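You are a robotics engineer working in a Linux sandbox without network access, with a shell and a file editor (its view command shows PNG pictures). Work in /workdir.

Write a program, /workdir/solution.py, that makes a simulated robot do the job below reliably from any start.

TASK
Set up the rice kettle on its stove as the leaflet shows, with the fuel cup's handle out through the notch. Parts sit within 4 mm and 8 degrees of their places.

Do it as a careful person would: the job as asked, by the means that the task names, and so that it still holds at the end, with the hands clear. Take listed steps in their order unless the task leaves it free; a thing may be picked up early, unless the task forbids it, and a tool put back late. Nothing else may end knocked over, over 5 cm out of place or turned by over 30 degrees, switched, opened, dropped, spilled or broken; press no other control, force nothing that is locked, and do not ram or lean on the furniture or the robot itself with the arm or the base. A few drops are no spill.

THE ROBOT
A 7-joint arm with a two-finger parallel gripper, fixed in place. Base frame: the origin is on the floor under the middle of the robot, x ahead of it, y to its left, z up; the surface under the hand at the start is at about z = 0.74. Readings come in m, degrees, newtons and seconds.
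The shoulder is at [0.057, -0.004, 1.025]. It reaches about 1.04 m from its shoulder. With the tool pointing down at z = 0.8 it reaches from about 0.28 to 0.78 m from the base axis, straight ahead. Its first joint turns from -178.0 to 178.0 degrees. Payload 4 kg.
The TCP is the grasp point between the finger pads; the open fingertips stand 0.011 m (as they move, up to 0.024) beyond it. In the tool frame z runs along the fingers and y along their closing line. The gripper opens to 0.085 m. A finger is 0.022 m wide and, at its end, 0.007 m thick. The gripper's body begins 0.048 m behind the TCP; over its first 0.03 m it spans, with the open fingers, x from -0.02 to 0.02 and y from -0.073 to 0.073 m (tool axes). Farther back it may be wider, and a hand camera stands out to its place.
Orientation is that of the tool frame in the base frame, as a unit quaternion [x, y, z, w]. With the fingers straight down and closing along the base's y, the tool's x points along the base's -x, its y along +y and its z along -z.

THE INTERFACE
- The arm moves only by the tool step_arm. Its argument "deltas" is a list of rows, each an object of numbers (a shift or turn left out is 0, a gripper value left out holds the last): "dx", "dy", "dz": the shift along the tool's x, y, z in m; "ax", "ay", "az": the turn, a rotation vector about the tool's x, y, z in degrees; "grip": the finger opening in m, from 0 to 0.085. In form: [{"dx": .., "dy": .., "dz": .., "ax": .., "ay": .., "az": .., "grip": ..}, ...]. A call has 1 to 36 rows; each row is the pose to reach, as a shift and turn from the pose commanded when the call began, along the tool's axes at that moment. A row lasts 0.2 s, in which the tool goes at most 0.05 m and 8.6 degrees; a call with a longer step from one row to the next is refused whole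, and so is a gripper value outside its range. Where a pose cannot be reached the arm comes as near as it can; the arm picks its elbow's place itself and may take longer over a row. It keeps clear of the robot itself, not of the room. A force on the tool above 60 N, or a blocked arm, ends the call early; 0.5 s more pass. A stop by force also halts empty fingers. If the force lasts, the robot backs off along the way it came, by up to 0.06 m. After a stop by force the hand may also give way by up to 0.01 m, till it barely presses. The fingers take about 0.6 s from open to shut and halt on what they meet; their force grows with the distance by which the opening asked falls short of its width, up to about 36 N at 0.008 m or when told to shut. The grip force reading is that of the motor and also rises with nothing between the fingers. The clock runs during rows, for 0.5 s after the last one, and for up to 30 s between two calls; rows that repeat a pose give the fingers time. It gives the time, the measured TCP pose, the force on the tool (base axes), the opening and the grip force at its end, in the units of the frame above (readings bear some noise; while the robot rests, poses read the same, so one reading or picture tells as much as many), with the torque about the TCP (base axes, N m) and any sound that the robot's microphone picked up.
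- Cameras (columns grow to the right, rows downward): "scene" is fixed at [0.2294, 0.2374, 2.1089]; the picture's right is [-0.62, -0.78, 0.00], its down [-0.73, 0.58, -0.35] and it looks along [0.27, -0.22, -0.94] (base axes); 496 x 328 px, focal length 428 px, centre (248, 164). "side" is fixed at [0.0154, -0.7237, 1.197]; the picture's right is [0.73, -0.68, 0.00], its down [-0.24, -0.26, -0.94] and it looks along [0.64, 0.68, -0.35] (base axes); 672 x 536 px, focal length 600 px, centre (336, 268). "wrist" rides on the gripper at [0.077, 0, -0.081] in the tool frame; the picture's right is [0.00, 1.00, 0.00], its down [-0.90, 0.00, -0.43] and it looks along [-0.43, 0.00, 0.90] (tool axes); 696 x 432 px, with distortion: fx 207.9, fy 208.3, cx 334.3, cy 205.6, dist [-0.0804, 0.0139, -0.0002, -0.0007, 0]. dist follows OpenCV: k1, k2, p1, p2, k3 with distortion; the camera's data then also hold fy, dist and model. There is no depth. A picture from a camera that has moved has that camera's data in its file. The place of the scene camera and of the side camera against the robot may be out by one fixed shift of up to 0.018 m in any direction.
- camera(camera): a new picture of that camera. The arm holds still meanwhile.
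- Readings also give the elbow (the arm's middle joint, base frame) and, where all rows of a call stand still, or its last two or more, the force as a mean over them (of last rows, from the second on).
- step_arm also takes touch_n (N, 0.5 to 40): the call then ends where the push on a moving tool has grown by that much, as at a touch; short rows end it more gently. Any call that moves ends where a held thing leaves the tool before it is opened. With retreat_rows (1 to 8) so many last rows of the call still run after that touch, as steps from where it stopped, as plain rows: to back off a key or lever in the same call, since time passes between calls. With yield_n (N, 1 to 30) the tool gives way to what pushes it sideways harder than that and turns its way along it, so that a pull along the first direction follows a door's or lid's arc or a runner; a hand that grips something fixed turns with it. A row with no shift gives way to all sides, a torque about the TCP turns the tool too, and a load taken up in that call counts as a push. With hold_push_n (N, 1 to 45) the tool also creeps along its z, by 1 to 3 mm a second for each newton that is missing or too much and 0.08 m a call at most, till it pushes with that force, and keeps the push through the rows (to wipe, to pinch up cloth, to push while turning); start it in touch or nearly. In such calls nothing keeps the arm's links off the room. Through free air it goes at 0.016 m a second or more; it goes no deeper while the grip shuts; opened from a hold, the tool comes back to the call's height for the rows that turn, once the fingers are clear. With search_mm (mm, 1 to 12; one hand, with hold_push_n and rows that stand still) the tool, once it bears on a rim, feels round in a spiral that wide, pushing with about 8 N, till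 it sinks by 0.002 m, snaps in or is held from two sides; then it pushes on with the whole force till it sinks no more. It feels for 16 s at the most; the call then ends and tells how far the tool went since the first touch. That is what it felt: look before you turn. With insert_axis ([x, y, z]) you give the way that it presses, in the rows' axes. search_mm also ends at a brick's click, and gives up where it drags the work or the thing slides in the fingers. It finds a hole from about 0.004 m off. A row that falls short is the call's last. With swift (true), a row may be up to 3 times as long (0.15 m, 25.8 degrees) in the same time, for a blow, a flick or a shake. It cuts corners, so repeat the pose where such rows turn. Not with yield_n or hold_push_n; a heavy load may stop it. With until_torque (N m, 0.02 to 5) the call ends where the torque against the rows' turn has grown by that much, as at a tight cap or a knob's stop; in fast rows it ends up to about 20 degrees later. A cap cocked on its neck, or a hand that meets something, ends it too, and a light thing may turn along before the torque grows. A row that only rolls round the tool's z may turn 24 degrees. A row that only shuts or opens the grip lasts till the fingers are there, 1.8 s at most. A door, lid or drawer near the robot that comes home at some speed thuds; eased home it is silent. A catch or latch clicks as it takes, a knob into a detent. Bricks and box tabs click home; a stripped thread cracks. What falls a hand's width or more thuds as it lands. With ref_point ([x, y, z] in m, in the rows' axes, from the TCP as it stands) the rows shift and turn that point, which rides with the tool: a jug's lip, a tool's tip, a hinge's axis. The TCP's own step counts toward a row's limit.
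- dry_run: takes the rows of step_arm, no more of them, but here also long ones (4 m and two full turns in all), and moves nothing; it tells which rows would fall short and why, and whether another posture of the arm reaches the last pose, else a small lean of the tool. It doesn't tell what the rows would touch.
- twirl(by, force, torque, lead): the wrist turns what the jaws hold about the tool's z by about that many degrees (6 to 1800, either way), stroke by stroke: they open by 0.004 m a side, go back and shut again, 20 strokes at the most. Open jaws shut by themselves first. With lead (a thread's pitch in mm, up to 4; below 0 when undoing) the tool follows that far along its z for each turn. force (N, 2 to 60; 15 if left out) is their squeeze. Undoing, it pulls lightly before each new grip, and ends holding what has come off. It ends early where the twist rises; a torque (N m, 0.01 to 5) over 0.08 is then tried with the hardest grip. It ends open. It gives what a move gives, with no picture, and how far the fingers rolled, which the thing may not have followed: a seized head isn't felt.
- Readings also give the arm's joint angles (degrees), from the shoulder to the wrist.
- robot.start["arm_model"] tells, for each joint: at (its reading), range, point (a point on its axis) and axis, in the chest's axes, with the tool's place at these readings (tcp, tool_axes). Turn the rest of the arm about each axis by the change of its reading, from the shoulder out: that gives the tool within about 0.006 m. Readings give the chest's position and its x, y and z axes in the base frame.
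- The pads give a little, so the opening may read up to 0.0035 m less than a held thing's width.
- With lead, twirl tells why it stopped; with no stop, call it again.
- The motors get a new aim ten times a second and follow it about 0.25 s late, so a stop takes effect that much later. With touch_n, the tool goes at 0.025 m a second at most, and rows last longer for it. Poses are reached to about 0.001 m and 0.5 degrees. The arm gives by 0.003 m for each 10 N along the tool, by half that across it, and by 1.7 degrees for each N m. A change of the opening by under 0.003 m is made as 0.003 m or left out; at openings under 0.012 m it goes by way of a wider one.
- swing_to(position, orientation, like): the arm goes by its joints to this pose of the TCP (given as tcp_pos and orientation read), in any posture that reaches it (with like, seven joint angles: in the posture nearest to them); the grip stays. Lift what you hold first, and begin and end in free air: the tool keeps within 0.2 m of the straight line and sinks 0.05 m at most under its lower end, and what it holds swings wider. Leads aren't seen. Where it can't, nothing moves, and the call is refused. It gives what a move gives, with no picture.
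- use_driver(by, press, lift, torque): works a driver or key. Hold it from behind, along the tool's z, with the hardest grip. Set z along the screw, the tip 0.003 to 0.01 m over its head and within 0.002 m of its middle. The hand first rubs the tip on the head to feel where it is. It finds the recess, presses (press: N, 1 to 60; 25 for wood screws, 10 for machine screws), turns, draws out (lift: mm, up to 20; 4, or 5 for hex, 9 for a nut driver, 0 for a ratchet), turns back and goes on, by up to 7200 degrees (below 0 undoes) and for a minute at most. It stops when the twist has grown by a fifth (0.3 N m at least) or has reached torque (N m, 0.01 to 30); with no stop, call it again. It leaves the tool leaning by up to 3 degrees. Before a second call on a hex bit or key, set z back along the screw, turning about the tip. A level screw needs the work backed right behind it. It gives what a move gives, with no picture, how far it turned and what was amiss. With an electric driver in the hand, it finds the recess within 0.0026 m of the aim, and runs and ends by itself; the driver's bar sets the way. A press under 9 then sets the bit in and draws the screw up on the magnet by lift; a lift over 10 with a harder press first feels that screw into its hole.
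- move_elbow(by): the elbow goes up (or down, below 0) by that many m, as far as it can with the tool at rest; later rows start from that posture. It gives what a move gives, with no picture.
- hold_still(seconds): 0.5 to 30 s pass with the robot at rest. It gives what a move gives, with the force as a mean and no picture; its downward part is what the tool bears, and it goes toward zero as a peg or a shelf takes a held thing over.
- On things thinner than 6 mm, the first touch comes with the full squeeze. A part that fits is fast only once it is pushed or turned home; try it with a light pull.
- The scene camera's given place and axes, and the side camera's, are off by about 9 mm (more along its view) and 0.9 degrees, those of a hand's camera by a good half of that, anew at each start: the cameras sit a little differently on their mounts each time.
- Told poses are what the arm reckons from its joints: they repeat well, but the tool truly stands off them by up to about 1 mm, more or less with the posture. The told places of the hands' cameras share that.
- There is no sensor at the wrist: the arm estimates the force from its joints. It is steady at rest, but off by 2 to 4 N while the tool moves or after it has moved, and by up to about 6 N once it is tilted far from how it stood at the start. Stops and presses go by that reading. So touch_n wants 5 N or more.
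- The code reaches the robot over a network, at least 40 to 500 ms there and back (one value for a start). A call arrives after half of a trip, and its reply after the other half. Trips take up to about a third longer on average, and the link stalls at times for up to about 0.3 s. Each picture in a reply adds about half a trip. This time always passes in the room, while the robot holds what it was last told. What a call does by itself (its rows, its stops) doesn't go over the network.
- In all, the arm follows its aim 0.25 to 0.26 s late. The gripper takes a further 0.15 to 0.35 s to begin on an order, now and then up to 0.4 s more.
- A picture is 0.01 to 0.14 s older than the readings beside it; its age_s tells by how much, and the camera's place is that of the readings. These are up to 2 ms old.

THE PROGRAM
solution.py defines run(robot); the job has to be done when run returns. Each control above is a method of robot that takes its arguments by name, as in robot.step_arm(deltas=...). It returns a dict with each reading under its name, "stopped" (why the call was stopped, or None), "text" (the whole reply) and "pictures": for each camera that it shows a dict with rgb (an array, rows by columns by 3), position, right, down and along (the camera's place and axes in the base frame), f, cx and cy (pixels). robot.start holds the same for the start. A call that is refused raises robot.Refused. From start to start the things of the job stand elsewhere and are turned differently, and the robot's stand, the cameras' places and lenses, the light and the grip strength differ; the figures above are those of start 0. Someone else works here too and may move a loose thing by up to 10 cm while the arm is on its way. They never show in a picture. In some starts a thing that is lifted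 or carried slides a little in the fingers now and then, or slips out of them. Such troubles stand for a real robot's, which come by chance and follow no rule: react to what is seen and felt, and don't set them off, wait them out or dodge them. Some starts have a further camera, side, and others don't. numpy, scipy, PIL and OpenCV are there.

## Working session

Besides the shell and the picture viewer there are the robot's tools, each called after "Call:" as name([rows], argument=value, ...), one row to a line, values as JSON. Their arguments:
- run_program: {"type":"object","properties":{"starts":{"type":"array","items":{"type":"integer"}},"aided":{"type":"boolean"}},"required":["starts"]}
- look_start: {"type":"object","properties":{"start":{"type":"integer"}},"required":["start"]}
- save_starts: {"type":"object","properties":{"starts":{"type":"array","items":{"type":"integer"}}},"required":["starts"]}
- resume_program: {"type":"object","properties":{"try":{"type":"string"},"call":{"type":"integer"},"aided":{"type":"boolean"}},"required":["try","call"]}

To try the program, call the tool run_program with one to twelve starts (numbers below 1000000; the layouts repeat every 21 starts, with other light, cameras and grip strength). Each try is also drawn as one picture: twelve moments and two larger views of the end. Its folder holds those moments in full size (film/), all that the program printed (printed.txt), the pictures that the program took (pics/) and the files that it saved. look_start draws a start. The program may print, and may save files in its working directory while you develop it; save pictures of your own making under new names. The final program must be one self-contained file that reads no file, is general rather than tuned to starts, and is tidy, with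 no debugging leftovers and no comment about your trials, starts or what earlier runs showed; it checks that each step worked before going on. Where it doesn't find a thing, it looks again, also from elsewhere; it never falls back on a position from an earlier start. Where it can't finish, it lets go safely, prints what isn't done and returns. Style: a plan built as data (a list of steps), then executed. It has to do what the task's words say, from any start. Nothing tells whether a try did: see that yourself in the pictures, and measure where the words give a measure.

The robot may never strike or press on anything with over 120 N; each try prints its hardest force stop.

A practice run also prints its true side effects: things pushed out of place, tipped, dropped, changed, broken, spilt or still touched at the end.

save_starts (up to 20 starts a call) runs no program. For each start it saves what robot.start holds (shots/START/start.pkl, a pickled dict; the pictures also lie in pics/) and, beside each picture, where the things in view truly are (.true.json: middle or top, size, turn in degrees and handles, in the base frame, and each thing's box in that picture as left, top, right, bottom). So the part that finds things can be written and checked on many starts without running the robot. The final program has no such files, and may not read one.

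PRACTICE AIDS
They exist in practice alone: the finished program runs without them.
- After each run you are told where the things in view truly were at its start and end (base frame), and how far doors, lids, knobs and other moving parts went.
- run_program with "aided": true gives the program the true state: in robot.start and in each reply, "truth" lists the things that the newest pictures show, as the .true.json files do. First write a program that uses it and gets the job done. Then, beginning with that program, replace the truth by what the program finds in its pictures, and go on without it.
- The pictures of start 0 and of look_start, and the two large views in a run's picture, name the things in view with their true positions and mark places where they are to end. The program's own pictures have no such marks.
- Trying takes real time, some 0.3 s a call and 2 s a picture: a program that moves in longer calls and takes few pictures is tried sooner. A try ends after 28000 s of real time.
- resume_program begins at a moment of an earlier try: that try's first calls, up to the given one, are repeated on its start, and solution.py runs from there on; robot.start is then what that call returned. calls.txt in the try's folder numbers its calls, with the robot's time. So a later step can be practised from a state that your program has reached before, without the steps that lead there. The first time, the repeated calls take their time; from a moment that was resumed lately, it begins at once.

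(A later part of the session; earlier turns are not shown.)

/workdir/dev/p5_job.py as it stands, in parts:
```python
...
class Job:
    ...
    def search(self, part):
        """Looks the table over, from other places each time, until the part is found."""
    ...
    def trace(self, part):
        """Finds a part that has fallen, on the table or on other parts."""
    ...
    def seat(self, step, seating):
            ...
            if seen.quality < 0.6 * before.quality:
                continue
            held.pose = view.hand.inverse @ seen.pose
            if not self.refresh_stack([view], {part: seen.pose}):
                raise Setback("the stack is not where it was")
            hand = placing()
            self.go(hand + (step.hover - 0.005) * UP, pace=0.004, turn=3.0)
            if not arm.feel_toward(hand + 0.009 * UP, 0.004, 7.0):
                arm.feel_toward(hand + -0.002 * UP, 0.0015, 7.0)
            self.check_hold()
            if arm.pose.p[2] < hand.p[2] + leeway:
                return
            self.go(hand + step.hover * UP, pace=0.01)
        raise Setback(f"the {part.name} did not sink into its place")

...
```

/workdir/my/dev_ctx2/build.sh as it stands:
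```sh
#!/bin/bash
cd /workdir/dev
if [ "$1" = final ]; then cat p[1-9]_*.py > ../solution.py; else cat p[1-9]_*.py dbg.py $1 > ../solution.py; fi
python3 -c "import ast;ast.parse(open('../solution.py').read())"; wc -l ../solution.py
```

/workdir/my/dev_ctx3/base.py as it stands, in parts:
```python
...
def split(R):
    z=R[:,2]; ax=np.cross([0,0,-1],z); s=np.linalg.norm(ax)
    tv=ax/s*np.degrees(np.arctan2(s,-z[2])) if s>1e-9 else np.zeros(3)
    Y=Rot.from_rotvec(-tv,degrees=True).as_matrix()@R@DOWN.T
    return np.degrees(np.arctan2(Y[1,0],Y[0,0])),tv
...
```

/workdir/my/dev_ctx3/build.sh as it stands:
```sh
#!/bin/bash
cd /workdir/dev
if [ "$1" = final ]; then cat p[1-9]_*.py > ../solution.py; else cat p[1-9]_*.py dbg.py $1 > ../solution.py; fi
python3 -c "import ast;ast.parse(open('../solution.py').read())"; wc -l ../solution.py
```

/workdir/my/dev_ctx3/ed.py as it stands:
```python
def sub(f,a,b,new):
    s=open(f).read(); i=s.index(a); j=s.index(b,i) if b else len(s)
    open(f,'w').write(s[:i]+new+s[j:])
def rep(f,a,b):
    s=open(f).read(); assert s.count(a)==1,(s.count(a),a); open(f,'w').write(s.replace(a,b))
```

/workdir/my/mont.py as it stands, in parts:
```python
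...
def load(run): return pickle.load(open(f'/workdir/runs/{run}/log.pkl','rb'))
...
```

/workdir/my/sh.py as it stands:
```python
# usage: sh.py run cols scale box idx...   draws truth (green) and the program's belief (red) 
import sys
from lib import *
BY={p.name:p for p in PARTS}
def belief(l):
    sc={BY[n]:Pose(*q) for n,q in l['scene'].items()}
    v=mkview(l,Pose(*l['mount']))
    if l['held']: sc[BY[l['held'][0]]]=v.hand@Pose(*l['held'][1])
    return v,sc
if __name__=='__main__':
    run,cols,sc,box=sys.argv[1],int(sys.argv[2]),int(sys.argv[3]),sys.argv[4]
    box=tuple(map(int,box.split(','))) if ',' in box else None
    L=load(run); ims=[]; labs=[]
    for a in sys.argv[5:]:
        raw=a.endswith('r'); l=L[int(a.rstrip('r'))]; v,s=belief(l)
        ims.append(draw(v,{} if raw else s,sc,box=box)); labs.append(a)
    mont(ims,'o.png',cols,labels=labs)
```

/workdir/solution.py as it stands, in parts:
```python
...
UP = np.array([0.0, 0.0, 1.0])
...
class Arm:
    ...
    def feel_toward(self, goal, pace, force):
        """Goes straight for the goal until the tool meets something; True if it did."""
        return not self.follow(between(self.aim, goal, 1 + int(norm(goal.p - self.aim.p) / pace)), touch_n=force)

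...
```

```bash
cd /workdir/my; grep -v " pic " ../runs/041_start67/trace.txt | sed -n '10,200p' | cut -c1-210
```

```text
 20    52s locate stove [0.4266 0.0351 0.7400 y-172.2 t0.0] err [-0.4  0.1 -0. ] 0.8 q0.65 s0.63
 22    56s refresh True stove [0.4268 0.0359 0.7400 y-172.5 t0.0] err [-0.2  0.9 -0. ] 0.5 q0.65 s0.58
 27    64s held [-0.6 -0.4  0.8] [ 0.5 -0.2  0.2] q0.55 w 0.0087  err [-0.5  0.5  1.1] -0.2
 27    64s pick stove J [2, 25, -14, 122, 10, 35, 14] lean 0
 29    67s held [-0.2  0.2 -0. ] [-0.1  0.1  0.1] q0.55 w 0.0087  err [-0.2 -0.   0.3] -0.0
 32    71s stack True [0.06 0.09 0.  ]  err [-0.2  0.4 -0.1]
 35    76s seated stove [ 0.1 -0.1 -0.1] [-1.1, 0.0, 1.1]
 42    86s stack True [ 0.07 -0.22  0.  ]  err [-0.1  0.1 -0.1]
 42    86s sits stove True [-0.4  0.7 -0. ] tilt 0.0 turn 1.3 q0.70 s0.67  err [-0.5  0.9 -0.1] 1.3
 45    93s locate fuel cup [0.4741 0.2470 0.7400 y140.0 t0.0] err [ 0.2  0.5 -0. ] -0.0 q0.84 s0.71
 48    99s refresh True fuel cup [0.4739 0.2468 0.7400 y140.0 t0.0] err [ 0.1  0.3 -0. ] 0.0 q0.86 s0.71
 53   106s held [-0.2 -0.2  0.2] [-0.1 -0.1  0.2] q0.94 w 0.0141  err [-0.2 -0.1  0.2] -0.3
 53   106s pick fuel cup J [44, 39, 7, 102, -6, 39, -74] lean 0
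 55   110s held [ 0.4  0.3 -0.3] [-0.   0.1  0.2] q0.95 w 0.0141  err [ 0.2 -0.1 -0.4] -0.0
 58   114s stack True [-0.15  0.   -0.01]  err [-0.7  0.9 -0.1] 0.9
 61   123s seated fuel cup [0.6 0.4 0.2] [0.1, -0.6, 4.7]
 68   133s stack True [ 0.31  0.02 -0.01]  err [-0.3  0.9 -0.1] 0.5
 68   133s sits fuel cup True [0.4 0.7 0. ] tilt 0.0 turn 0.6 q0.61 s0.64  err [ 0.3  0.1 -0.1] 0.1
 70   138s locate fuel block [0.6779 -0.1730 0.7400 y0.3 t0.0] err [-0.1  1.  -0. ] q0.85 s0.51
 73   143s refresh True fuel block [0.6782 -0.1730 0.7400 y0.3 t0.0] err [ 0.2  1.  -0. ] q0.61 s0.69
 78   150s held [-0.1 -0.1 -0.1] [0.  0.9 0. ] q0.68 w 0.0357  err [0.2 0.6 0.2]
 78   150s pick fuel block J [-14, 58, 4, 57, -3, 66, -27] lean 1
 80   152s held [-0.2  0.1  0.4] [-0.1  0.5  0. ] q0.76 w 0.0357  err [-0.8  0.7  0.1]
 83   158s stack True [ 0.14 -0.47  0.  ]  err [ 0.4 -0.3 -0.1] 1.1
 86   163s seated fuel block [ 0.7 -0.2  0.2] [-2.1, -1.2, 5.5]
 93   173s stack True [-0.34  0.28 -0.03]  err [ 0.1  0.9 -0.2] -0.2
 93   173s sits fuel block True [ 0.9 -0.5 -0. ] tilt 0.0 turn 0.0 q0.89 s0.50  err [-0.3  0.5 -0.2]
 96   180s locate ring [0.6965 0.2376 0.7400 y-1.9 t0.0] err [-0.5  0.6  0. ] q0.75 s0.71
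 99   184s refresh True ring [0.6966 0.2375 0.7400 y-1.9 t0.0] err [-0.4  0.5  0. ] q0.72 s0.64
104   192s held [ 1.2 -1.  -0.7] [ 0.1  0.1 -0.6] q0.78 w 0.0175  err [-0.3  0.3  1.5]
104   192s pick ring J [18, 62, -16, 54, 16, 67, 26] lean 1
106   195s held [ 0.  -0.5  0.1] [0.3 0.2 0. ] q0.78 w 0.0175  err [-0.5  0.7  0.2]
109   199s stack True [ 0.11 -0.17  0.  ]  err [-0.2  0.3 -0.2]
112   205s   # stops so far: 1, the hardest at 60 N | stopped in row 9: the force on the tool passed its limit at 60 N (the readings are from after the stop); the co [0.6984, 0.042, 0.8522] 0.0175 [-0.9, -1.6, 
112   205s seated ring [1.7 0.3 0.6] [-0.9, -1.6, -0.7]
114   208s   # stops so far: 1, the hardest at 60 N [0.6992, 0.0418, 0.8941] 0.0251 [-0.2, -0.8, -0.1]
115   210s   # stops so far: 1, the hardest at 60 N [0.6985, 0.0423, 0.9342] 0.0502 [0.1, -0.6, 1.1]
116   213s   # stops so far: 1, the hardest at 60 N [0.6743, 0.0758, 0.9326] 0.0851 [-0.2, -0.4, 1.8]
118   215s   # stops so far: 1, the hardest at 60 N [0.6739, 0.0035, 0.9318] 0.0851 [0.3, 0.8, 2.4]
119   215s stack True [-0.17 -1.73  0.  ]  err [ 0.6  0.6 -0.2]
119   215s sits ring True [1.7 1.2 0. ] tilt 0.0 turn 0.0 q0.78 s0.73  err [ 0.1  0.  -0.2]
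120   222s   # stops so far: 1, the hardest at 60 N [0.4649, -0.1473, 0.9033] 0.0851 [-0.6, 0.3, 1.5]
121   222s locate kettle [0.5211 -0.1675 0.7400 y0.5 t0.0] err [0.1 0.5 0. ] q0.69 s0.91
122   226s   # stops so far: 1, the hardest at 60 N [0.4893, -0.1362, 0.8786] 0.027 [0.3, -1.3, 0.3]
123   226s refresh True kettle [0.5211 -0.1679 0.7400 y0.5 t0.0] err [0.1 0.1 0. ] q0.70 s0.74
124   228s   # stops so far: 1, the hardest at 60 N [0.4899, -0.1367, 0.8472] 0.027 [-0.1, 0.1, 2.6]
125   230s   # stops so far: 1, the hardest at 60 N [0.4895, -0.1373, 0.8082] 0.027 [-0.5, 0.3, 3.1]
127   234s   # stops so far: 1, the hardest at 60 N [0.4897, -0.1377, 0.8336] 0.0053 [-0.5, -1.1, -2.5]
128   234s held [-0.3 -1.1  0.3] [ 0.6 -0.1  0.1] q0.72 w 0.0053  err [0.2 0.5 1.8]
128   234s pick kettle J [-29, 36, -16, 102, 13, 45, 52] lean 0
129   237s   # stops so far: 1, the hardest at 60 N [0.5945, -0.0562, 0.9236] 0.0053 [-0.7, -0.7, -0.8]
130   237s held [ 0.3 -0.  -0. ] [-0.1  0.4  0.1] q0.76 w 0.0053  err [0.4 0.1 0.5]
131   240s   # stops so far: 1, the hardest at 60 N [0.696, 0.0239, 0.9349] 0.0053 [-0.6, -0.9, -0.6]
132   242s   # stops so far: 1, the hardest at 60 N [0.6966, 0.0241, 0.9232] 0.0053 [1.1, -0.1, 0.6]
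133   242s stack True [-0.2   0.68  0.  ]  err [-0.1  0.7 -0.2]
134   244s   # stops so far: 1, the hardest at 60 N [0.6967, 0.0252, 0.9186] 0.0053 [1.1, -0.8, -0.5]
135   246s   # stops so far: 1, the hardest at 60 N [0.6969, 0.0249, 0.889] 0.0053 [0.4, -1.5, -0.4]
136   248s   # stops so far: 1, the hardest at 60 N [0.6966, 0.0253, 0.8806] 0.0053 [-0.8, -0.2, 3.6]
136   248s seated kettle [0.2 0.1 0.7] [-0.8, -0.2, 3.6]
138   252s   # stops so far: 1, the hardest at 60 N [0.6968, 0.0253, 0.9185] 0.0179 [-0.9, -0.4, -0.7]
139   254s   # stops so far: 1, the hardest at 60 N [0.6974, 0.0253, 0.9585] 0.0502 [-0.5, -1.2, 1.1]
140   257s   # stops so far: 1, the hardest at 60 N [0.6731, 0.0754, 0.975] 0.0847 [-0.1, -0.4, 0.9]
142   259s   # stops so far: 1, the hardest at 60 N [0.6736, 0.0022, 0.974] 0.0847 [-0.2, 1.3, 1.8]
143   259s stack True [-1.4  -0.48  0.  ]  err [ 0.5  1.2 -0.2]
143   259s sits kettle True [1.4 1.5 0. ] tilt 0.0 turn 0.0 q0.81 s0.88  err [-0.3  0.  -0.2]
144   265s   # stops so far: 1, the hardest at 60 N [0.6559, -0.29, 0.8601] 0.0847 [-1.4, -1.0, 1.5]
145   265s locate steamer [0.7096 -0.3166 0.7400 y0.0 t0.0] err [-0.4  0.4  0. ] q0.69 s1.00
146   268s   # stops so far: 1, the hardest at 60 N [0.7072, -0.3146, 0.8631] 0.0384 [-0.3, -0.3, 0.9]
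147   270s   # stops so far: 1, the hardest at 60 N [0.7068, -0.3149, 0.8452] 0.0384 [-0.5, -0.8, 1.8]
148   270s refresh True steamer [0.7091 -0.3166 0.7400 y0.0 t0.0] err [-0.9  0.4 -0. ] q0.71 s0.90
149   272s   # stops so far: 1, the hardest at 60 N [0.7058, -0.3153, 0.8053] 0.0384 [-0.1, 0.4, 2.7]
150   274s   # stops so far: 1, the hardest at 60 N [0.7066, -0.3142, 0.7759] 0.0384 [-0.3, -1.9, 2.5]
152   277s   # stops so far: 1, the hardest at 60 N [0.7069, -0.315, 0.8013] 0.016 [-0.7, -1.2, 0.5]
153   277s held [ 0.5 -0.6 -0.5] [ 0.3 -0.5  0.1] q0.67 w 0.016  err [-0.5  0.8  0.8]
153   277s pick steamer J [-26, 62, -1, 49, 2, 58, -5] lean 10
154   280s   # stops so far: 1, the hardest at 60 N [0.6165, -0.2849, 0.8011] 0.016 [0.8, -1.9, 0.5]
155   284s   # stops so far: 1, the hardest at 60 N | stopped in row 16: the force on the tool changed by as much as was asked; the commanded pose now lies on the ro [0.6177, -0.2848, 0.7761] 0.016 [-0.2, -1.2,
157   287s   # stops so far: 1, the hardest at 60 N [0.6183, -0.2849, 0.816] 0.0239 [-0.8, -0.7, 0.1]
158   289s   # stops so far: 1, the hardest at 60 N [0.6181, -0.285, 0.8559] 0.0502 [-0.8, -0.8, 0.1]
159   291s   # stops so far: 1, the hardest at 60 N [0.5661, -0.2589, 0.8612] 0.0847 [0.9, -1.0, 2.0]
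160   291s locate steamer [0.6205 -0.2860 0.7400 y-0.1 t0.0] err [-0.5  1.   0. ] q0.70 s1.00
161   296s   # stops so far: 1, the hardest at 60 N [0.6203, -0.2858, 0.8607] 0.0384 [-1.2, -0.6, 1.4]
163   298s   # stops so far: 1, the hardest at 60 N [0.6202, -0.2863, 0.8456] 0.0384 [0.4, -0.4, 2.7]
164   298s refresh True steamer [0.6205 -0.2864 0.7400 y-0.1 t0.0] err [-0.5  0.6  0. ] q0.70 s1.00
165   300s   # stops so far: 1, the hardest at 60 N [0.62, -0.2862, 0.8063] 0.0384 [-0.1, -0.1, 1.7]
166   302s   # stops so far: 1, the hardest at 60 N [0.621, -0.2866, 0.7762] 0.0384 [0.2, -0.2, 2.7]
168   305s   # stops so far: 1, the hardest at 60 N [0.6209, -0.2871, 0.8013] 0.016 [0.7, -1.3, -0.2]
169   305s held [-0.7  0.4  0.1] [-0.1 -0.1 -0. ] q0.67 w 0.016  err [-0.5 -0.6  0.1]
169   305s pick steamer J [-34, 58, -15, 60, 14, 63, 79] lean 0
170   309s   # stops so far: 1, the hardest at 60 N [0.6835, -0.1167, 0.9374] 0.016 [0.0, -1.1, 1.1]
171   309s held [ 0.1 -0.1 -0.2] [ 0.3 -0.3  0. ] q0.77 w 0.016  err [ 1.5 -0.   4.5]
172   312s   # stops so far: 1, the hardest at 60 N [0.7298, 0.0042, 0.947] 0.016 [-0.4, -1.3, 1.4]
173   313s   # stops so far: 1, the hardest at 60 N [0.7296, 0.0033, 0.9367] 0.016 [0.5, -0.5, 1.9]
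174   313s stack True [-0.19  0.1   0.  ]  err [-0.5  0.1 -0.2]
175   315s   # stops so far: 1, the hardest at 60 N [0.7303, 0.0031, 0.931] 0.016 [-0.8, -1.0, 1.7]
176   318s   # stops so far: 1, the hardest at 60 N [0.7304, 0.004, 0.8945] 0.016 [0.4, -0.1, 1.0]
177   321s   # stops so far: 1, the hardest at 60 N [0.7299, 0.0039, 0.8855] 0.016 [0.6, -1.0, 5.3]
177   321s seated steamer [ 0.  -0.1  3.8] [0.6, -1.0, 5.3]
179   324s   # stops so far: 1, the hardest at 60 N [0.73, 0.0037, 0.9235] 0.0247 [-0.5, -0.4, -0.1]
180   326s   # stops so far: 1, the hardest at 60 N [0.7298, 0.0036, 0.9634] 0.0509 [0.3, -0.7, 0.0]
181   330s   # stops so far: 1, the hardest at 60 N [0.6721, 0.075, 0.9736] 0.0851 [-0.2, -0.4, 1.1]
183   332s   # stops so far: 1, the hardest at 60 N [0.6721, 0.0022, 0.9738] 0.0851 [1.0, 1.0, 1.7]
184   332s stack True [ 0.49 -0.06  0.03]  err [ 0.   0.1 -0.1]
184   332s sits steamer True [0.7 0.3 0. ] tilt 0.0 turn -0.0 q0.63 s0.88  err [ 0.4 -0.1 -0.1]
185   338s   # stops so far: 1, the hardest at 60 N [0.7158, -0.2558, 0.8713] 0.0851 [-0.7, 2.1, 1.3]
186   338s locate lid [0.8314 -0.2993 0.7400 y165.5 t0.0] err [ 0.4  0.7 -0. ] -0.5 q0.64 s0.51
187   343s   # stops so far: 1, the hardest at 60 N [0.8076, -0.2925, 0.8782] 0.0239 [-1.2, -1.8, 1.7]
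188   344s   # stops so far: 1, the hardest at 60 N [0.8066, -0.2931, 0.8607] 0.0239 [-1.8, -1.7, 2.5]
189   344s refresh True lid [0.8315 -0.2992 0.7400 y165.2 t0.0] err [0.5 0.8 0. ] -0.8 q0.66 s0.65
190   346s   # stops so far: 1, the hardest at 60 N [0.807, -0.2932, 0.8217] 0.0239 [-0.9, -1.6, 1.2]
191   349s   # stops so far: 1, the hardest at 60 N [0.8078, -0.2925, 0.7903] 0.0239 [0.0, -1.8, 2.6]
192   354s   # stops so far: 1, the hardest at 60 N [0.6676, -0.239, 0.791] 0.0243 [0.9, -1.6, 2.0]
193   356s   # stops so far: 1, the hardest at 60 N [0.6536, -0.2348, 0.8291] 0.0239 [-0.3, -1.8, 1.5]
194   360s   # stops so far: 1, the hardest at 60 N [0.6354, -0.2238, 0.8713] 0.0851 [0.9, -1.9, 1.0]
195   360s locate lid [0.6927 -0.2532 0.7400 y165.1 t0.0] err [-0.3  0.8 -0. ] 0.1 q0.71 s0.64
196   365s   # stops so far: 1, the hardest at 60 N [0.6934, -0.2521, 0.8603] 0.0703 [-0.3, -0.3, 1.6]
198   368s   # stops so far: 1, the hardest at 60 N [0.6926, -0.2532, 0.853] 0.0703 [0.8, -0.9, 2.3]
199   368s refresh True lid [0.6926 -0.2533 0.7400 y165.2 t0.0] err [-0.4  0.7 -0. ] 0.2 q0.68 s0.75
200   370s   # stops so far: 1, the hardest at 60 N [0.6922, -0.2539, 0.8144] 0.0703 [0.4, -0.4, 2.3]
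201   372s   # stops so far: 1, the hardest at 60 N [0.693, -0.2533, 0.7838] 0.0703 [-1.2, -0.4, 1.8]
203   376s   # stops so far: 1, the hardest at 60 N [0.6934, -0.2532, 0.8088] 0.0479 [-1.1, -0.4, 0.1]
204   376s held [-0.3  0.7 -0.7] [ 0.  -0.3  0.1] q0.57 w 0.0479  err [0.5 0.3 0.6] 0.1
204   376s pick lid J [-28, 66, -21, 41, 19, 75, 89] lean 0
205   378s   # stops so far: 1, the hardest at 60 N | stopped in row 7: the held thing left the tool; the commanded pose is now the measured one [0.7027, -0.1757, 0.8909] 0.0 [-0.5, -0.7, 1.5]
205   378s SETBACK seat the lid slipped out of the fingers
206   383s   # stops so far: 1, the hardest at 60 N [0.6282, -0.2307, 0.9166] 0.0851 [0.9, -0.8, 0.8]
208   385s   # stops so far: 1, the hardest at 60 N [0.6471, -0.1603, 0.9161] 0.0851 [-0.1, -1.2, 1.2]
210   387s   # stops so far: 1, the hardest at 60 N [0.6849, -0.0277, 0.9096] 0.0851 [0.0, -1.2, 1.8]
211   387s trace lid [0.6960 -0.2082 0.7400 y172.3 t0.0] mid [ 0.696  -0.2082  0.761 ] [([0.696, -0.209, 0.761], 0)] q0.30 s0.76
212   399s   # stops so far: 1, the hardest at 60 N [0.6378, -0.1906, 0.8723] 0.0851 [0.3, 0.0, 1.1]
213   399s locate lid [0.6960 -0.2082 0.7400 y172.1 t0.0] err [-0.   0.8 -0. ] 0.1 q0.71 s0.64
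214   404s   # stops so far: 1, the hardest at 60 N [0.6971, -0.2083, 0.8606] 0.0703 [-0.2, -0.7, 0.1]
216   406s   # stops so far: 1, the hardest at 60 N [0.6963, -0.2078, 0.8534] 0.0703 [-0.1, -1.2, 3.3]
217   406s refresh True lid [0.6957 -0.2087 0.7400 y172.4 t0.0] err [-0.3  0.3 -0. ] 0.4 q0.68 s0.75
218   408s   # stops so far: 1, the hardest at 60 N [0.6956, -0.2089, 0.8147] 0.0703 [-0.1, -0.7, 2.5]
219   411s   # stops so far: 1, the hardest at 60 N [0.6952, -0.2089, 0.7828] 0.0703 [0.4, 0.5, 2.0]
221   414s   # stops so far: 1, the hardest at 60 N [0.6957, -0.2084, 0.8086] 0.0479 [-0.5, -1.4, -0.5]
222   414s held [-0.2 -0.5 -0.3] [ 0.1 -0.1  0.1] q0.58 w 0.0479  err [-0.4  0.6  0.8] 0.3
222   414s pick lid J [-22, 63, -12, 46, 11, 72, 96] lean 0
223   417s   # stops so far: 1, the hardest at 60 N [0.7066, -0.1241, 0.947] 0.0479 [0.4, -1.7, 1.3]
224   417s held [ 0.1 -0.   5.8] [ 0.1  0.4 -0. ] q0.61 w 0.0479  err [2.  0.1 5.6] -0.4
225   420s   # stops so far: 1, the hardest at 60 N [0.7293, 0.0041, 0.9602] 0.0479 [0.0, 0.0, 0.8]
226   422s   # stops so far: 1, the hardest at 60 N [0.7291, 0.0028, 0.9499] 0.0479 [0.3, -1.1, 0.0]
227   422s stack True [-0.47 -0.07 -0.  ]  err [-0.1 -0.1 -0.1]
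228   424s   # stops so far: 1, the hardest at 60 N [0.7296, 0.0037, 0.9449] 0.0479 [-0.7, -0.8, 0.9]
229   425s   # stops so far: 1, the hardest at 60 N [0.7296, 0.004, 0.9397] 0.0479 [-0.3, -0.4, 2.1]
230   427s   # stops so far: 1, the hardest at 60 N | stopped in row 8: the force on the tool changed by as much as was asked; the commanded pose now lies on the row [0.7295, 0.0037, 0.9364] 0.0479 [-0.5, -1.1,
231   429s   # stops so far: 1, the hardest at 60 N [0.7293, 0.0035, 0.9504] 0.0479 [-0.5, -0.5, -0.3]
232   432s   # stops so far: 1, the hardest at 60 N [0.7068, -0.1244, 0.9563] 0.0479 [-1.1, 1.0, 0.9]
233   433s   # stops so far: 1, the hardest at 60 N [0.7068, -0.1246, 0.9526] 0.0479 [0.6, -1.3, 0.8]
234   433s held [0.5 0.5 6.2] [-0.8 -0.2 -0.9] q0.57 w 0.0479  err [ 2.1 -0.3  5. ] 0.3
235   436s   # stops so far: 1, the hardest at 60 N [0.7276, 0.0037, 0.9677] 0.0479 [0.7, -2.1, -0.4]
236   438s   # stops so far: 1, the hardest at 60 N [0.7288, 0.0026, 0.9566] 0.0479 [0.5, -1.1, 0.9]
237   438s stack True [ 0.17 -0.38 -0.  ]  err [ 0.1 -0.5 -0.1]
238   440s   # stops so far: 1, the hardest at 60 N [0.7294, 0.0027, 0.951] 0.0479 [-1.0, -0.6, 1.1]
239   441s   # stops so far: 1, the hardest at 60 N [0.7295, 0.0028, 0.946] 0.0479 [-0.4, -0.2, 1.3]
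240   444s   # stops so far: 1, the hardest at 60 N [0.7286, 0.0031, 0.9361] 0.0479 [0.8, -1.1, 5.2]
240   444s seated lid [-0.3  0.2  3.7] [0.8, -1.1, 5.2]
242   447s   # stops so far: 1, the hardest at 60 N [0.7257, 0.0029, 0.9755] 0.0562 [-0.1, -0.8, -0.2]
243   449s   # stops so far: 1, the hardest at 60 N [0.7072, 0.0033, 1.0152] 0.0684 [0.6, -1.6, 0.6]
244   453s   # stops so far: 1, the hardest at 60 N [0.6727, 0.075, 1.0132] 0.0851 [-0.1, -0.4, 1.8]
246   455s   # stops so far: 1, the hardest at 60 N [0.6725, 0.0006, 1.0141] 0.0851 [-0.3, 0.5, 0.0]
247   455s stack True [ 0.03  0.48 -0.  ]  err [ 0.1 -0.1 -0.1]
247   455s sits lid True [-1.  -0.1  0. ] tilt 0.0 turn -0.2 q0.69 s0.71  err [ 0.3  0.5 -0.1] 0.1
248   459s   # stops so far: 1, the hardest at 60 N [0.6725, 0.0011, 1.0599] 0.0851 [-0.3, -0.1, 0.0]
248   459s cpu 50
```

```bash
cd /workdir/my; python3 - <<'E'
import pickle
C=pickle.load(open('/workdir/runs/041_start67/calls.pkl','rb'))
for n,name,kw,r in C:
    if 108<=n<=113: print(n,name,kw,r['time'],r['tcp_pos'],r['wrist_force'],r['ft_torque'],r['width'],r['joint angles'])
    if n==112: print(r['text'][:700])
E
grep -l "passed its limit" ../runs/*/trace.txt; grep -h "seated" ../runs/039*/trace.txt ../runs/040*/trace.txt | awk '{print $4}' | sort | uniq -c; grep -h "seated ring" ../runs/039*/trace.txt ../runs/04*/trace.txt | cut -c10-80; ls ../runs/041_start67/pics | wc -l; grep -n "pic.*ring/seat\|pic.*inspect" ../runs/041_start67/trace.txt | sed -n 5,12p
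```

```text
108 step_arm {} 198.8 [0.6968, 0.0416, 0.8736] [-0.5, 0.4, -1.6] [-0.01, 0.03, 0.13] 0.0175 [-1.6, 54.5, -14.1, 53.1, 12.3, 73.7, 33.3]
110 step_arm {} 200.8 [0.6974, 0.0411, 0.8684] [-1.0, -0.8, -1.5] [0.2, -0.02, 0.12] 0.0175 [-1.7, 54.8, -14.0, 53.4, 12.4, 73.2, 33.3]
111 step_arm {'touch_n': 7.0} 202.0 [0.6971, 0.0414, 0.861] [-0.9, -0.5, 1.4] [0.19, -0.03, 0.16] 0.0175 [-1.7, 55.1, -13.9, 54.1, 12.4, 72.2, 33.2]
112 step_arm {'touch_n': 7.0} 204.7 [0.6984, 0.042, 0.8522] [-0.9, -1.6, -0.7] [0.19, 0.18, -0.11] 0.0175 [-1.2, 55.4, -13.4, 55.1, 12.8, 70.4, 32.3]
time: 204.7
tcp_pos: [0.6984, 0.042, 0.8522]
orientation: [0.93, 0.368, 0.0, 0.01]
wrist_force: [-0.9, -1.6, -0.7]
ft_torque: [0.19, 0.18, -0.11]
width: 0.0175
gripper_force: 22.7
joint angles: [-1.2, 55.4, -13.4, 55.1, 12.8, 70.4, 32.3]
elbow: [0.405, -0.0131, 1.265]
joints allow a turn about the tool's z of: [230.0, -160.0]
chest position: [-0.0001, 0.0001, 1.0246]
chest axes: [[1.0, 0.0, 0.0], [0.0, 1.0, 0.0], [0.0, 0.0, 1.0]]
stops so far: 1, the hardest at 60 N
stopped in row 9: the force on the tool passed its limit at 60 N (the readings are from after the stop); the commanded pose is now the measured one
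113 step_arm {} 206.3 [0.6995, 0.042, 0.8537] [0.4, -1.5, 1.5] [0.15, 0.11, -0.07] 0.0247 [-1.4, 55.2, -13.6, 55.3, 12.7, 70.0, 32.5]
../runs/041_start67/trace.txt
     48 fuel
     24 kettle
     24 lid
     24 ring
     24 steamer
     24 stove
s seated ring [0.4 0.4 0.7] [0.7, 0.2, -4.0]
s seated ring [ 0.3 -0.2  1. ] [-1.0, -1.0, 4.2]
s seated ring [ 0.1 -0.2  0.9] [-0.4, -0.3, 5.4]
s seated ring [-0.1  0.   0.4] [-0.5, -1.3, 4.5]
s seated ring [-0.  -0.2  0.6] [-1.1, 1.0, -1.8]
s seated ring [ 0.7 -0.1  0.9] [0.3, -0.7, 3.1]
s seated ring [ 0.6 -0.6  0.5] [0.0, -0.2, 2.5]
s seated ring [ 0.3 -0.2  1.3] [-0.8, 0.0, -1.1]
s seated ring [0.2 0.  0.8] [-0.4, 0.5, 3.2]
s seated ring [0.8 0.2 0.6] [0.0, -1.0, 5.8]
s seated ring [ 0.2 -0.   0.5] [0.4, -1.6, 2.3]
s seated ring [-0.1  0.2  0.8] [-0.3, -0.5, 2.7]
s seated ring [0.8 0.2 1.2] [0.1, 0.8, 1.8]
s seated ring [-0.1 -0.1  1.1] [-1.9, 0.6, 0.6]
s seated ring [-0.1  0.5  0.3] [-0.4, -1.5, 5.1]
s seated ring [0.6 0.4 0.7] [-2.2, 0.3, 5.1]
s seated ring [-0.4 -0.   0.4] [-0.4, -1.1, 3.0]
s seated ring [0.2 0.1 0.2] [0.0, -1.1, 2.7]
s seated ring [ 0.5 -0.1  0.7] [-1.8, 0.3, 4.0]
s seated ring [0.7 0.1 1. ] [-1.3, 0.2, 3.1]
s seated ring [ 0.1 -0.6  0.5] [0.4, 1.9, 5.6]
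s seated ring [0.3 0.1 0.9] [-3.2, -0.2, 2.0]
s seated ring [-0.1 -0.2  0.5] [-1.5, -0.3, 4.4]
s seated ring [0.4 0.1 1. ] [1.0, 0.9, 3.2]
s seated ring [ 0.6 -0.2  1. ] [1.1, 3.1, 5.4]
s seated ring [1.7 0.3 0.6] [-0.9, -1.6, -0.7]
s seated ring [ 0.3 -0.5  0.7] [-0.1, 1.5, 0.2]
s seated ring [ 0.3 -0.1  0.6] [-0.8, -0.8, 1.8]
146
62: 91   171s   pic 27 inspect
63: 93   173s   pic 28 inspect
73:106   195s   pic 32 advance:ring/seat
75:109   199s   pic 33 advance:ring/seat
82:117   213s   pic 34 inspect
84:119   215s   pic 35 inspect
113:141   257s   pic 41 inspect
115:143   259s   pic 42 inspect
```

```bash
cd /workdir/my; python3 - <<'E'
import re,glob,numpy as np,collections
D=collections.defaultdict(list)
for f in glob.glob('/workdir/runs/039*/trace.txt')+glob.glob('/workdir/runs/040*/trace.txt'):
    for l in open(f):
        m=re.search(r'seated ([a-z ]+) \[(.*?)\] \[(.*?)\]',l)
        if m: D[m[1]].append([float(m[2].split()[2]),float(m[3].split(',')[2])])
for k,v in D.items():
    v=np.array(v); print(k,np.percentile(v[:,0],[0,25,50,75,100]).round(1),np.percentile(v[:,1],[0,50,100]).round(1))
E
python3 sh.py 041_start67 2 2 170,40,520,330 33 35
```

```text
stove [-0.8 -0.3 -0.1  0.2  1.8] [-4.8  0.2  4.8]
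fuel cup [-0.6 -0.   0.   0.2  2.1] [-0.2  3.3  5.6]
fuel block [-0.6 -0.2  0.1  0.3  1.1] [-0.7  3.8  6.8]
ring [0.2 0.5 0.7 0.9 1.3] [-4.   3.1  5.8]
kettle [-0.3  0.2  0.4  0.7  1.3] [-2.7  2.4  5.5]
steamer [0.2 0.5 0.6 0.8 1.6] [0.3 3.6 6.5]
lid [0.7 0.8 0.9 1.3 3.8] [-0.7  3.6  7.1]
```

View /workdir/my/o.png

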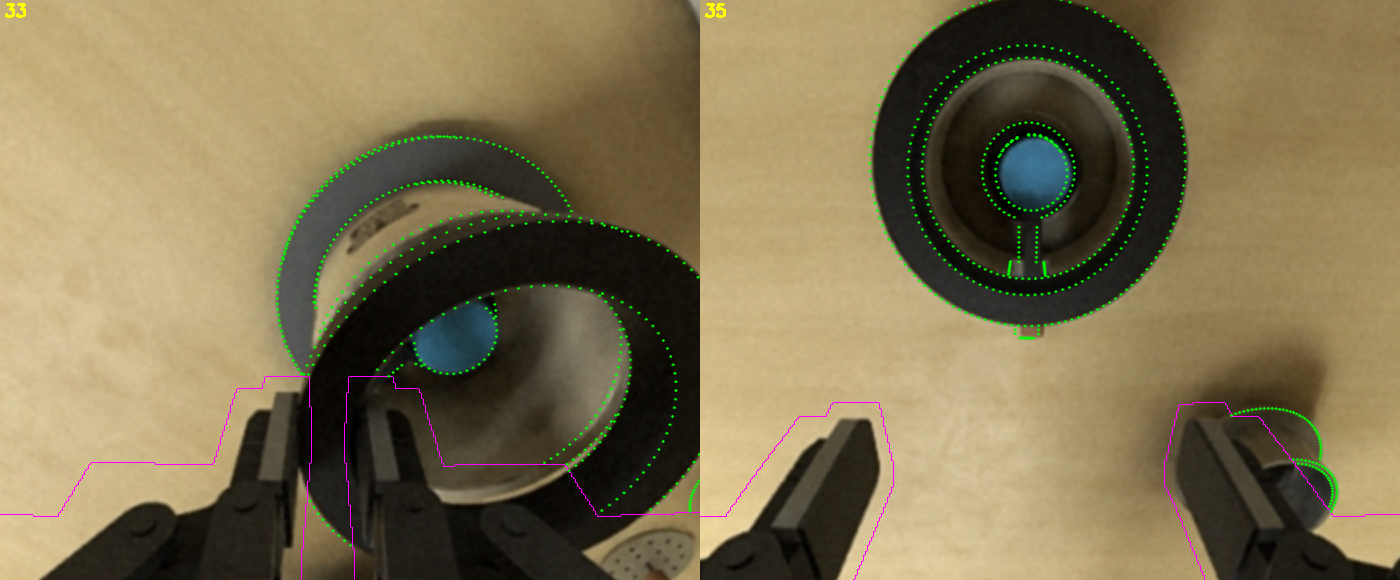

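```bash
cd /workdir/dev; python3 - <<'E'
from ed import *
rep('p5_job.py',"arm.feel_toward(hand + -0.002 * UP, 0.0015, 7.0)","arm.feel_toward(hand + -0.001 * UP, 0.0015, 7.0)")
E
./build.sh final; cp p*.py ../my/dev_ctx4/; grep -n "truth\|pickle\|open(\|import " ../solution.py; md5sum ../solution.py
```

```text
1569 ../solution.py
8:from collections import Counter
9:from contextlib import suppress
10:from dataclasses import dataclass
11:from functools import lru_cache
12:from itertools import product, takewhile
14:import cv2
15:import numpy as np
16:from scipy.spatial.transform import Rotation
9906d3a2bd3aa2c6b86cc75d9017f43b  ../solution.py
```

Call:
run_program(starts=[20,105,211,317,423,529,635,741,847,953,1059,1165], aided=false)

```text
start 20: the program ran to its end; ended at 382 s after 215 calls; force stops 0; side effects: none; picture: runs/042_start20/film.png
truly, at the start (base frame, m): round stove slab middle [0.453, 0.151, 0.749], turned 174.0 degrees; clay stove middle [0.5, 0.326, 0.78], turned -93.0 degrees; iron fuel cup middle [0.561, 0.495, 0.753], turned 27.0 degrees; blue fuel block middle [0.62, -0.179, 0.755], turned -151.0 degrees; iron stove ring middle [0.69, 0.281, 0.749], turned 35.0 degrees; flanged rice kettle middle [0.482, -0.068, 0.776], turned -20.0 degrees; steamer insert middle [0.753, -0.275, 0.755], turned 172.0 degrees; wooden kettle lid middle [0.697, 0.065, 0.761], turned -33.0 degrees
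truly, at the end (base frame, m): round stove slab middle [0.453, 0.151, 0.749], turned 174.0 degrees; clay stove middle [0.452, 0.152, 0.792], turned -88.0 degrees; iron fuel cup middle [0.418, 0.149, 0.773], turned -87.0 degrees; blue fuel block middle [0.453, 0.152, 0.783], turned -118.0 degrees; iron stove ring middle [0.452, 0.151, 0.833], turned 35.0 degrees; flanged rice kettle middle [0.452, 0.151, 0.848], turned 11.0 degrees; steamer insert middle [0.453, 0.151, 0.861], turned -141.0 degrees; wooden kettle lid middle [0.452, 0.15, 0.899], turned -88.0 degrees
The rice kettle is set up.

start 105: the program ran to its end; ended at 470 s after 249 calls; force stops 0; side effects: none; picture: runs/042_start105/film.png
truly, at the start (base frame, m): round stove slab middle [0.535, 0.011, 0.749], turned -85.0 degrees; clay stove middle [0.555, 0.176, 0.78], turned -87.0 degrees; iron fuel cup middle [0.618, 0.315, 0.753], turned 109.0 degrees; blue fuel block middle [0.52, -0.262, 0.755], turned -5.0 degrees; iron stove ring middle [0.723, 0.17, 0.749], turned -60.0 degrees; flanged rice kettle middle [0.484, -0.162, 0.776], turned -173.0 degrees; steamer insert middle [0.754, -0.395, 0.755], turned 27.0 degrees; wooden kettle lid middle [0.673, -0.199, 0.761], turned 142.0 degrees
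truly, at the end (base frame, m): round stove slab middle [0.535, 0.011, 0.749], turned -85.0 degrees; clay stove middle [0.535, 0.011, 0.792], turned -91.0 degrees; iron fuel cup middle [0.5, 0.011, 0.773], turned -90.0 degrees; blue fuel block middle [0.535, 0.011, 0.783], turned 32.0 degrees; iron stove ring middle [0.535, 0.01, 0.833], turned -76.0 degrees; flanged rice kettle middle [0.535, 0.011, 0.848], turned -148.0 degrees; steamer insert middle [0.535, 0.012, 0.861], turned 53.0 degrees; wooden kettle lid middle [0.535, 0.012, 0.899], turned 89.0 degrees
Setback: the fuel cup slipped out of the fingers.
The rice kettle is set up.

start 211: the program ran to its end; ended at 390 s after 219 calls; force stops 0; side effects: none; picture: runs/042_start211/film.png
truly, at the start (base frame, m): round stove slab middle [0.577, 0.066, 0.749], turned 3.0 degrees; clay stove middle [0.491, 0.268, 0.78], turned -72.0 degrees; iron fuel cup middle [0.518, 0.436, 0.753], turned 39.0 degrees; blue fuel block middle [0.431, -0.203, 0.755], turned 128.0 degrees; iron stove ring middle [0.734, 0.243, 0.749], turned -96.0 degrees; flanged rice kettle middle [0.545, -0.128, 0.776], turned -17.0 degrees; steamer insert middle [0.714, -0.358, 0.755], turned 58.0 degrees; wooden kettle lid middle [0.749, -0.099, 0.761], turned 176.0 degrees
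truly, at the end (base frame, m): round stove slab middle [0.577, 0.066, 0.749], turned 3.0 degrees; clay stove middle [0.577, 0.066, 0.792], turned -93.0 degrees; iron fuel cup middle [0.543, 0.067, 0.773], turned -93.0 degrees; blue fuel block middle [0.579, 0.066, 0.783], turned 170.0 degrees; iron stove ring middle [0.577, 0.066, 0.833], turned -111.0 degrees; flanged rice kettle middle [0.578, 0.067, 0.848], turned 10.0 degrees; steamer insert middle [0.579, 0.067, 0.861], turned 100.0 degrees; wooden kettle lid middle [0.579, 0.067, 0.899], turned -93.0 degrees
The rice kettle is set up.

start 317: the program ran to its end; ended at 586 s after 295 calls; force stops 0; side effects: none; picture: runs/042_start317/film.png
truly, at the start (base frame, m): round stove slab middle [0.584, 0.029, 0.749], turned -74.0 degrees; clay stove middle [0.373, 0.266, 0.78], turned -12.0 degrees; iron fuel cup middle [0.669, 0.48, 0.753], turned 174.0 degrees; blue fuel block middle [0.722, -0.112, 0.755], turned -67.0 degrees; iron stove ring middle [0.699, 0.267, 0.749], turned 39.0 degrees; flanged rice kettle middle [0.457, -0.17, 0.776], turned 108.0 degrees; steamer insert middle [0.707, -0.288, 0.755], turned 157.0 degrees; wooden kettle lid middle [0.76, 0.084, 0.761], turned -178.0 degrees
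truly, at the end (base frame, m): round stove slab middle [0.519, 0.026, 0.749], turned -74.0 degrees; clay stove middle [0.519, 0.026, 0.792], turned -89.0 degrees; iron fuel cup middle [0.484, 0.025, 0.773], turned -88.0 degrees; blue fuel block middle [0.52, 0.026, 0.783], turned -41.0 degrees; iron stove ring middle [0.519, 0.025, 0.833], turned 25.0 degrees; flanged rice kettle middle [0.52, 0.026, 0.848], turned 137.0 degrees; steamer insert middle [0.519, 0.026, 0.861], turned -171.0 degrees; wooden kettle lid middle [0.518, 0.026, 0.899], turned 91.0 degrees
Setback: the stove is not seen in the hand.
Setback: the stack is not where it was.
Setback: the fuel block slipped out of the fingers.
The rice kettle is set up.

start 423: the program ran to its end; ended at 416 s after 200 calls; force stops 0; side effects: none; picture: runs/042_start423/film.png
truly, at the start (base frame, m): round stove slab middle [0.44, 0.129, 0.749], turned 118.0 degrees; clay stove middle [0.669, 0.151, 0.78], turned -150.0 degrees; iron fuel cup middle [0.566, 0.377, 0.753], turned -96.0 degrees; blue fuel block middle [0.602, -0.415, 0.755], turned 74.0 degrees; iron stove ring middle [0.731, 0.333, 0.749], turned 73.0 degrees; flanged rice kettle middle [0.496, -0.11, 0.776], turned -91.0 degrees; steamer insert middle [0.683, -0.261, 0.755], turned -95.0 degrees; wooden kettle lid middle [0.738, -0.061, 0.761], turned -47.0 degrees
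truly, at the end (base frame, m): round stove slab middle [0.44, 0.129, 0.749], turned 118.0 degrees; clay stove middle [0.44, 0.129, 0.792], turned -85.0 degrees; iron fuel cup middle [0.405, 0.126, 0.773], turned -85.0 degrees; blue fuel block middle [0.44, 0.13, 0.783], turned 124.0 degrees; iron stove ring middle [0.441, 0.129, 0.833], turned 61.0 degrees; flanged rice kettle middle [0.44, 0.129, 0.848], turned -58.0 degrees; steamer insert middle [0.44, 0.129, 0.861], turned -63.0 degrees; wooden kettle lid middle [0.44, 0.129, 0.899], turned -86.0 degrees
The rice kettle is set up.

start 529: the program ran to its end; ended at 431 s after 221 calls; force stops 0; side effects: none; picture: runs/042_start529/film.png
truly, at the start (base frame, m): round stove slab middle [0.734, 0.004, 0.749], turned -101.0 degrees; clay stove middle [0.427, 0.035, 0.78], turned -83.0 degrees; iron fuel cup middle [0.447, 0.269, 0.753], turned -130.0 degrees; blue fuel block middle [0.678, -0.174, 0.755], turned 105.0 degrees; iron stove ring middle [0.697, 0.237, 0.749], turned 153.0 degrees; flanged rice kettle middle [0.521, -0.168, 0.776], turned 80.0 degrees; steamer insert middle [0.71, -0.317, 0.755], turned 89.0 degrees; wooden kettle lid middle [0.831, -0.3, 0.761], turned -104.0 degrees
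truly, at the end (base frame, m): round stove slab middle [0.734, 0.004, 0.749], turned -101.0 degrees; clay stove middle [0.734, 0.004, 0.792], turned -89.0 degrees; iron fuel cup middle [0.699, 0.003, 0.773], turned -89.0 degrees; blue fuel block middle [0.734, 0.004, 0.783], turned 120.0 degrees; iron stove ring middle [0.734, 0.004, 0.833], turned 137.0 degrees; flanged rice kettle middle [0.733, 0.004, 0.848], turned 94.0 degrees; steamer insert middle [0.734, 0.004, 0.861], turned 120.0 degrees; wooden kettle lid middle [0.733, 0.004, 0.899], turned -89.0 degrees; leaflet middle [1.0, 0.082, 0.873], turned -90.0 degrees
The rice kettle is set up.

start 635: the program ran to its end; ended at 572 s after 283 calls; force stops 0; side effects: none; picture: runs/042_start635/film.png
truly, at the start (base frame, m): round stove slab middle [0.524, -0.017, 0.749], turned 74.0 degrees; clay stove middle [0.445, 0.179, 0.78], turned 167.0 degrees; iron fuel cup middle [0.577, 0.361, 0.753], turned 5.0 degrees; blue fuel block middle [0.341, -0.069, 0.755], turned 171.0 degrees; iron stove ring middle [0.643, 0.176, 0.749], turned -172.0 degrees; flanged rice kettle middle [0.616, -0.198, 0.776], turned -91.0 degrees; steamer insert middle [0.634, -0.395, 0.755], turned 99.0 degrees; wooden kettle lid middle [0.746, -0.048, 0.761], turned -46.0 degrees
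truly, at the end (base frame, m): round stove slab middle [0.524, -0.017, 0.749], turned 74.0 degrees; clay stove middle [0.525, -0.016, 0.792], turned -90.0 degrees; iron fuel cup middle [0.49, -0.018, 0.773], turned -88.0 degrees; blue fuel block middle [0.526, -0.016, 0.783], turned -173.0 degrees; iron stove ring middle [0.525, -0.016, 0.833], turned 163.0 degrees; flanged rice kettle middle [0.525, -0.016, 0.848], turned -77.0 degrees; steamer insert middle [0.525, -0.017, 0.861], turned 130.0 degrees; wooden kettle lid middle [0.524, -0.016, 0.899], turned -89.0 degrees
Setback: the fingers did not close on the fuel cup.
The rice kettle is set up.

start 741: the program ran to its end; ended at 443 s after 258 calls; force stops 0; side effects: none; picture: runs/042_start741/film.png
truly, at the start (base frame, m): round stove slab middle [0.579, 0.0, 0.749], turned -90.0 degrees; clay stove middle [0.442, 0.183, 0.78], turned -164.0 degrees; iron fuel cup middle [0.508, 0.359, 0.753], turned 9.0 degrees; blue fuel block middle [0.596, -0.338, 0.755], turned -162.0 degrees; iron stove ring middle [0.732, 0.263, 0.749], turned 4.0 degrees; flanged rice kettle middle [0.392, -0.209, 0.776], turned -5.0 degrees; steamer insert middle [0.718, -0.325, 0.755], turned 121.0 degrees; wooden kettle lid middle [0.682, -0.164, 0.761], turned -70.0 degrees
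truly, at the end (base frame, m): round stove slab middle [0.579, 0.0, 0.749], turned -90.0 degrees; clay stove middle [0.579, 0.001, 0.792], turned -94.0 degrees; iron fuel cup middle [0.544, 0.003, 0.773], turned -94.0 degrees; blue fuel block middle [0.58, 0.0, 0.783], turned -135.0 degrees; iron stove ring middle [0.58, 0.0, 0.833], turned -17.0 degrees; flanged rice kettle middle [0.579, 0.001, 0.848], turned 85.0 degrees; steamer insert middle [0.579, 0.002, 0.861], turned 149.0 degrees; wooden kettle lid middle [0.578, 0.001, 0.899], turned -94.0 degrees
Setback: the fingers did not close on the fuel cup.
Setback: the kettle slipped out of the fingers.
The rice kettle is set up.

start 847: the program ran to its end; ended at 495 s after 247 calls; force stops 0; side effects: none; picture: runs/042_start847/film.png
truly, at the start (base frame, m): round stove slab middle [0.64, 0.088, 0.749], turned 106.0 degrees; clay stove middle [0.393, 0.155, 0.78], turned 120.0 degrees; iron fuel cup middle [0.571, 0.385, 0.753], turned -46.0 degrees; blue fuel block middle [0.582, -0.192, 0.755], turned 43.0 degrees; iron stove ring middle [0.737, 0.369, 0.749], turned -80.0 degrees; flanged rice kettle middle [0.604, -0.087, 0.776], turned -177.0 degrees; steamer insert middle [0.533, -0.364, 0.755], turned 153.0 degrees; wooden kettle lid middle [0.754, -0.09, 0.761], turned -108.0 degrees
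truly, at the end (base frame, m): round stove slab middle [0.64, 0.088, 0.749], turned 106.0 degrees; clay stove middle [0.641, 0.09, 0.792], turned -90.0 degrees; iron fuel cup middle [0.605, 0.089, 0.773], turned -91.0 degrees; blue fuel block middle [0.641, 0.088, 0.783], turned 76.0 degrees; iron stove ring middle [0.641, 0.089, 0.833], turned -96.0 degrees; flanged rice kettle middle [0.641, 0.088, 0.848], turned -70.0 degrees; steamer insert middle [0.641, 0.088, 0.861], turned -164.0 degrees; wooden kettle lid middle [0.64, 0.087, 0.899], turned -91.0 degrees; leaflet middle [0.941, 0.115, 0.873], turned -90.0 degrees
Setback: the ring slipped out of the fingers.
Setback: the kettle slipped out of the fingers.
The rice kettle is set up.

start 953: the program ran to its end; ended at 462 s after 236 calls; force stops 0; side effects: none; picture: runs/042_start953/film.png
truly, at the start (base frame, m): round stove slab middle [0.678, 0.099, 0.749], turned -171.0 degrees; clay stove middle [0.45, 0.315, 0.78], turned 85.0 degrees; iron fuel cup middle [0.671, 0.45, 0.753], turned 73.0 degrees; blue fuel block middle [0.737, -0.216, 0.755], turned 62.0 degrees; iron stove ring middle [0.677, 0.29, 0.749], turned -65.0 degrees; flanged rice kettle middle [0.486, -0.207, 0.776], turned -170.0 degrees; steamer insert middle [0.415, -0.023, 0.755], turned 70.0 degrees; wooden kettle lid middle [0.63, -0.117, 0.761], turned 96.0 degrees
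truly, at the end (base frame, m): round stove slab middle [0.678, 0.099, 0.749], turned -171.0 degrees; clay stove middle [0.678, 0.098, 0.792], turned -93.0 degrees; iron fuel cup middle [0.643, 0.1, 0.773], turned -93.0 degrees; blue fuel block middle [0.677, 0.099, 0.783], turned 88.0 degrees; iron stove ring middle [0.678, 0.099, 0.833], turned -82.0 degrees; flanged rice kettle middle [0.678, 0.099, 0.848], turned -128.0 degrees; steamer insert middle [0.679, 0.1, 0.861], turned 83.0 degrees; wooden kettle lid middle [0.678, 0.1, 0.899], turned 87.0 degrees; leaflet middle [0.946, 0.072, 0.873], turned -91.0 degrees
The rice kettle is set up.

start 1059: the program ran to its end; ended at 517 s after 274 calls; force stops 0; side effects: none; picture: runs/042_start1059/film.png
truly, at the start (base frame, m): round stove slab middle [0.498, -0.043, 0.749], turned -12.0 degrees; clay stove middle [0.454, 0.133, 0.78], turned 90.0 degrees; iron fuel cup middle [0.541, 0.32, 0.753], turned 128.0 degrees; blue fuel block middle [0.589, -0.404, 0.755], turned 30.0 degrees; iron stove ring middle [0.761, 0.203, 0.749], turned -52.0 degrees; flanged rice kettle middle [0.405, -0.247, 0.776], turned 69.0 degrees; steamer insert middle [0.688, -0.025, 0.755], turned 30.0 degrees; wooden kettle lid middle [0.727, -0.405, 0.761], turned 67.0 degrees
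truly, at the end (base frame, m): round stove slab middle [0.498, -0.043, 0.749], turned -12.0 degrees; clay stove middle [0.497, -0.044, 0.792], turned -93.0 degrees; iron fuel cup middle [0.462, -0.042, 0.773], turned -92.0 degrees; blue fuel block middle [0.497, -0.043, 0.783], turned 56.0 degrees; iron stove ring middle [0.498, -0.044, 0.833], turned -77.0 degrees; flanged rice kettle middle [0.498, -0.042, 0.848], turned 94.0 degrees; steamer insert middle [0.497, -0.042, 0.861], turned 25.0 degrees; wooden kettle lid middle [0.497, -0.043, 0.899], turned 88.0 degrees
Setback: the fuel cup slipped out of the fingers.
Setback: the lid slipped out of the fingers.
The rice kettle is set up.

start 1165: the program ran to its end; ended at 487 s after 251 calls; force stops 0; side effects: none; picture: runs/042_start1165/film.png
truly, at the start (base frame, m): round stove slab middle [0.539, -0.018, 0.749], turned -111.0 degrees; clay stove middle [0.503, 0.178, 0.78], turned 113.0 degrees; iron fuel cup middle [0.552, 0.373, 0.753], turned 116.0 degrees; blue fuel block middle [0.697, -0.462, 0.755], turned -167.0 degrees; iron stove ring middle [0.751, 0.064, 0.749], turned -176.0 degrees; flanged rice kettle middle [0.544, -0.215, 0.776], turned 84.0 degrees; steamer insert middle [0.611, -0.348, 0.755], turned 92.0 degrees; wooden kettle lid middle [0.789, -0.303, 0.761], turned 33.0 degrees
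truly, at the end (base frame, m): round stove slab middle [0.539, -0.018, 0.749], turned -111.0 degrees; clay stove middle [0.539, -0.018, 0.792], turned -92.0 degrees; iron fuel cup middle [0.505, -0.018, 0.773], turned -91.0 degrees; blue fuel block middle [0.539, -0.018, 0.783], turned -125.0 degrees; iron stove ring middle [0.54, -0.018, 0.833], turned -176.0 degrees; flanged rice kettle middle [0.54, -0.018, 0.848], turned 111.0 degrees; steamer insert middle [0.539, -0.018, 0.861], turned 119.0 degrees; wooden kettle lid middle [0.539, -0.017, 0.899], turned 88.0 degrees
The rice kettle is set up.
```

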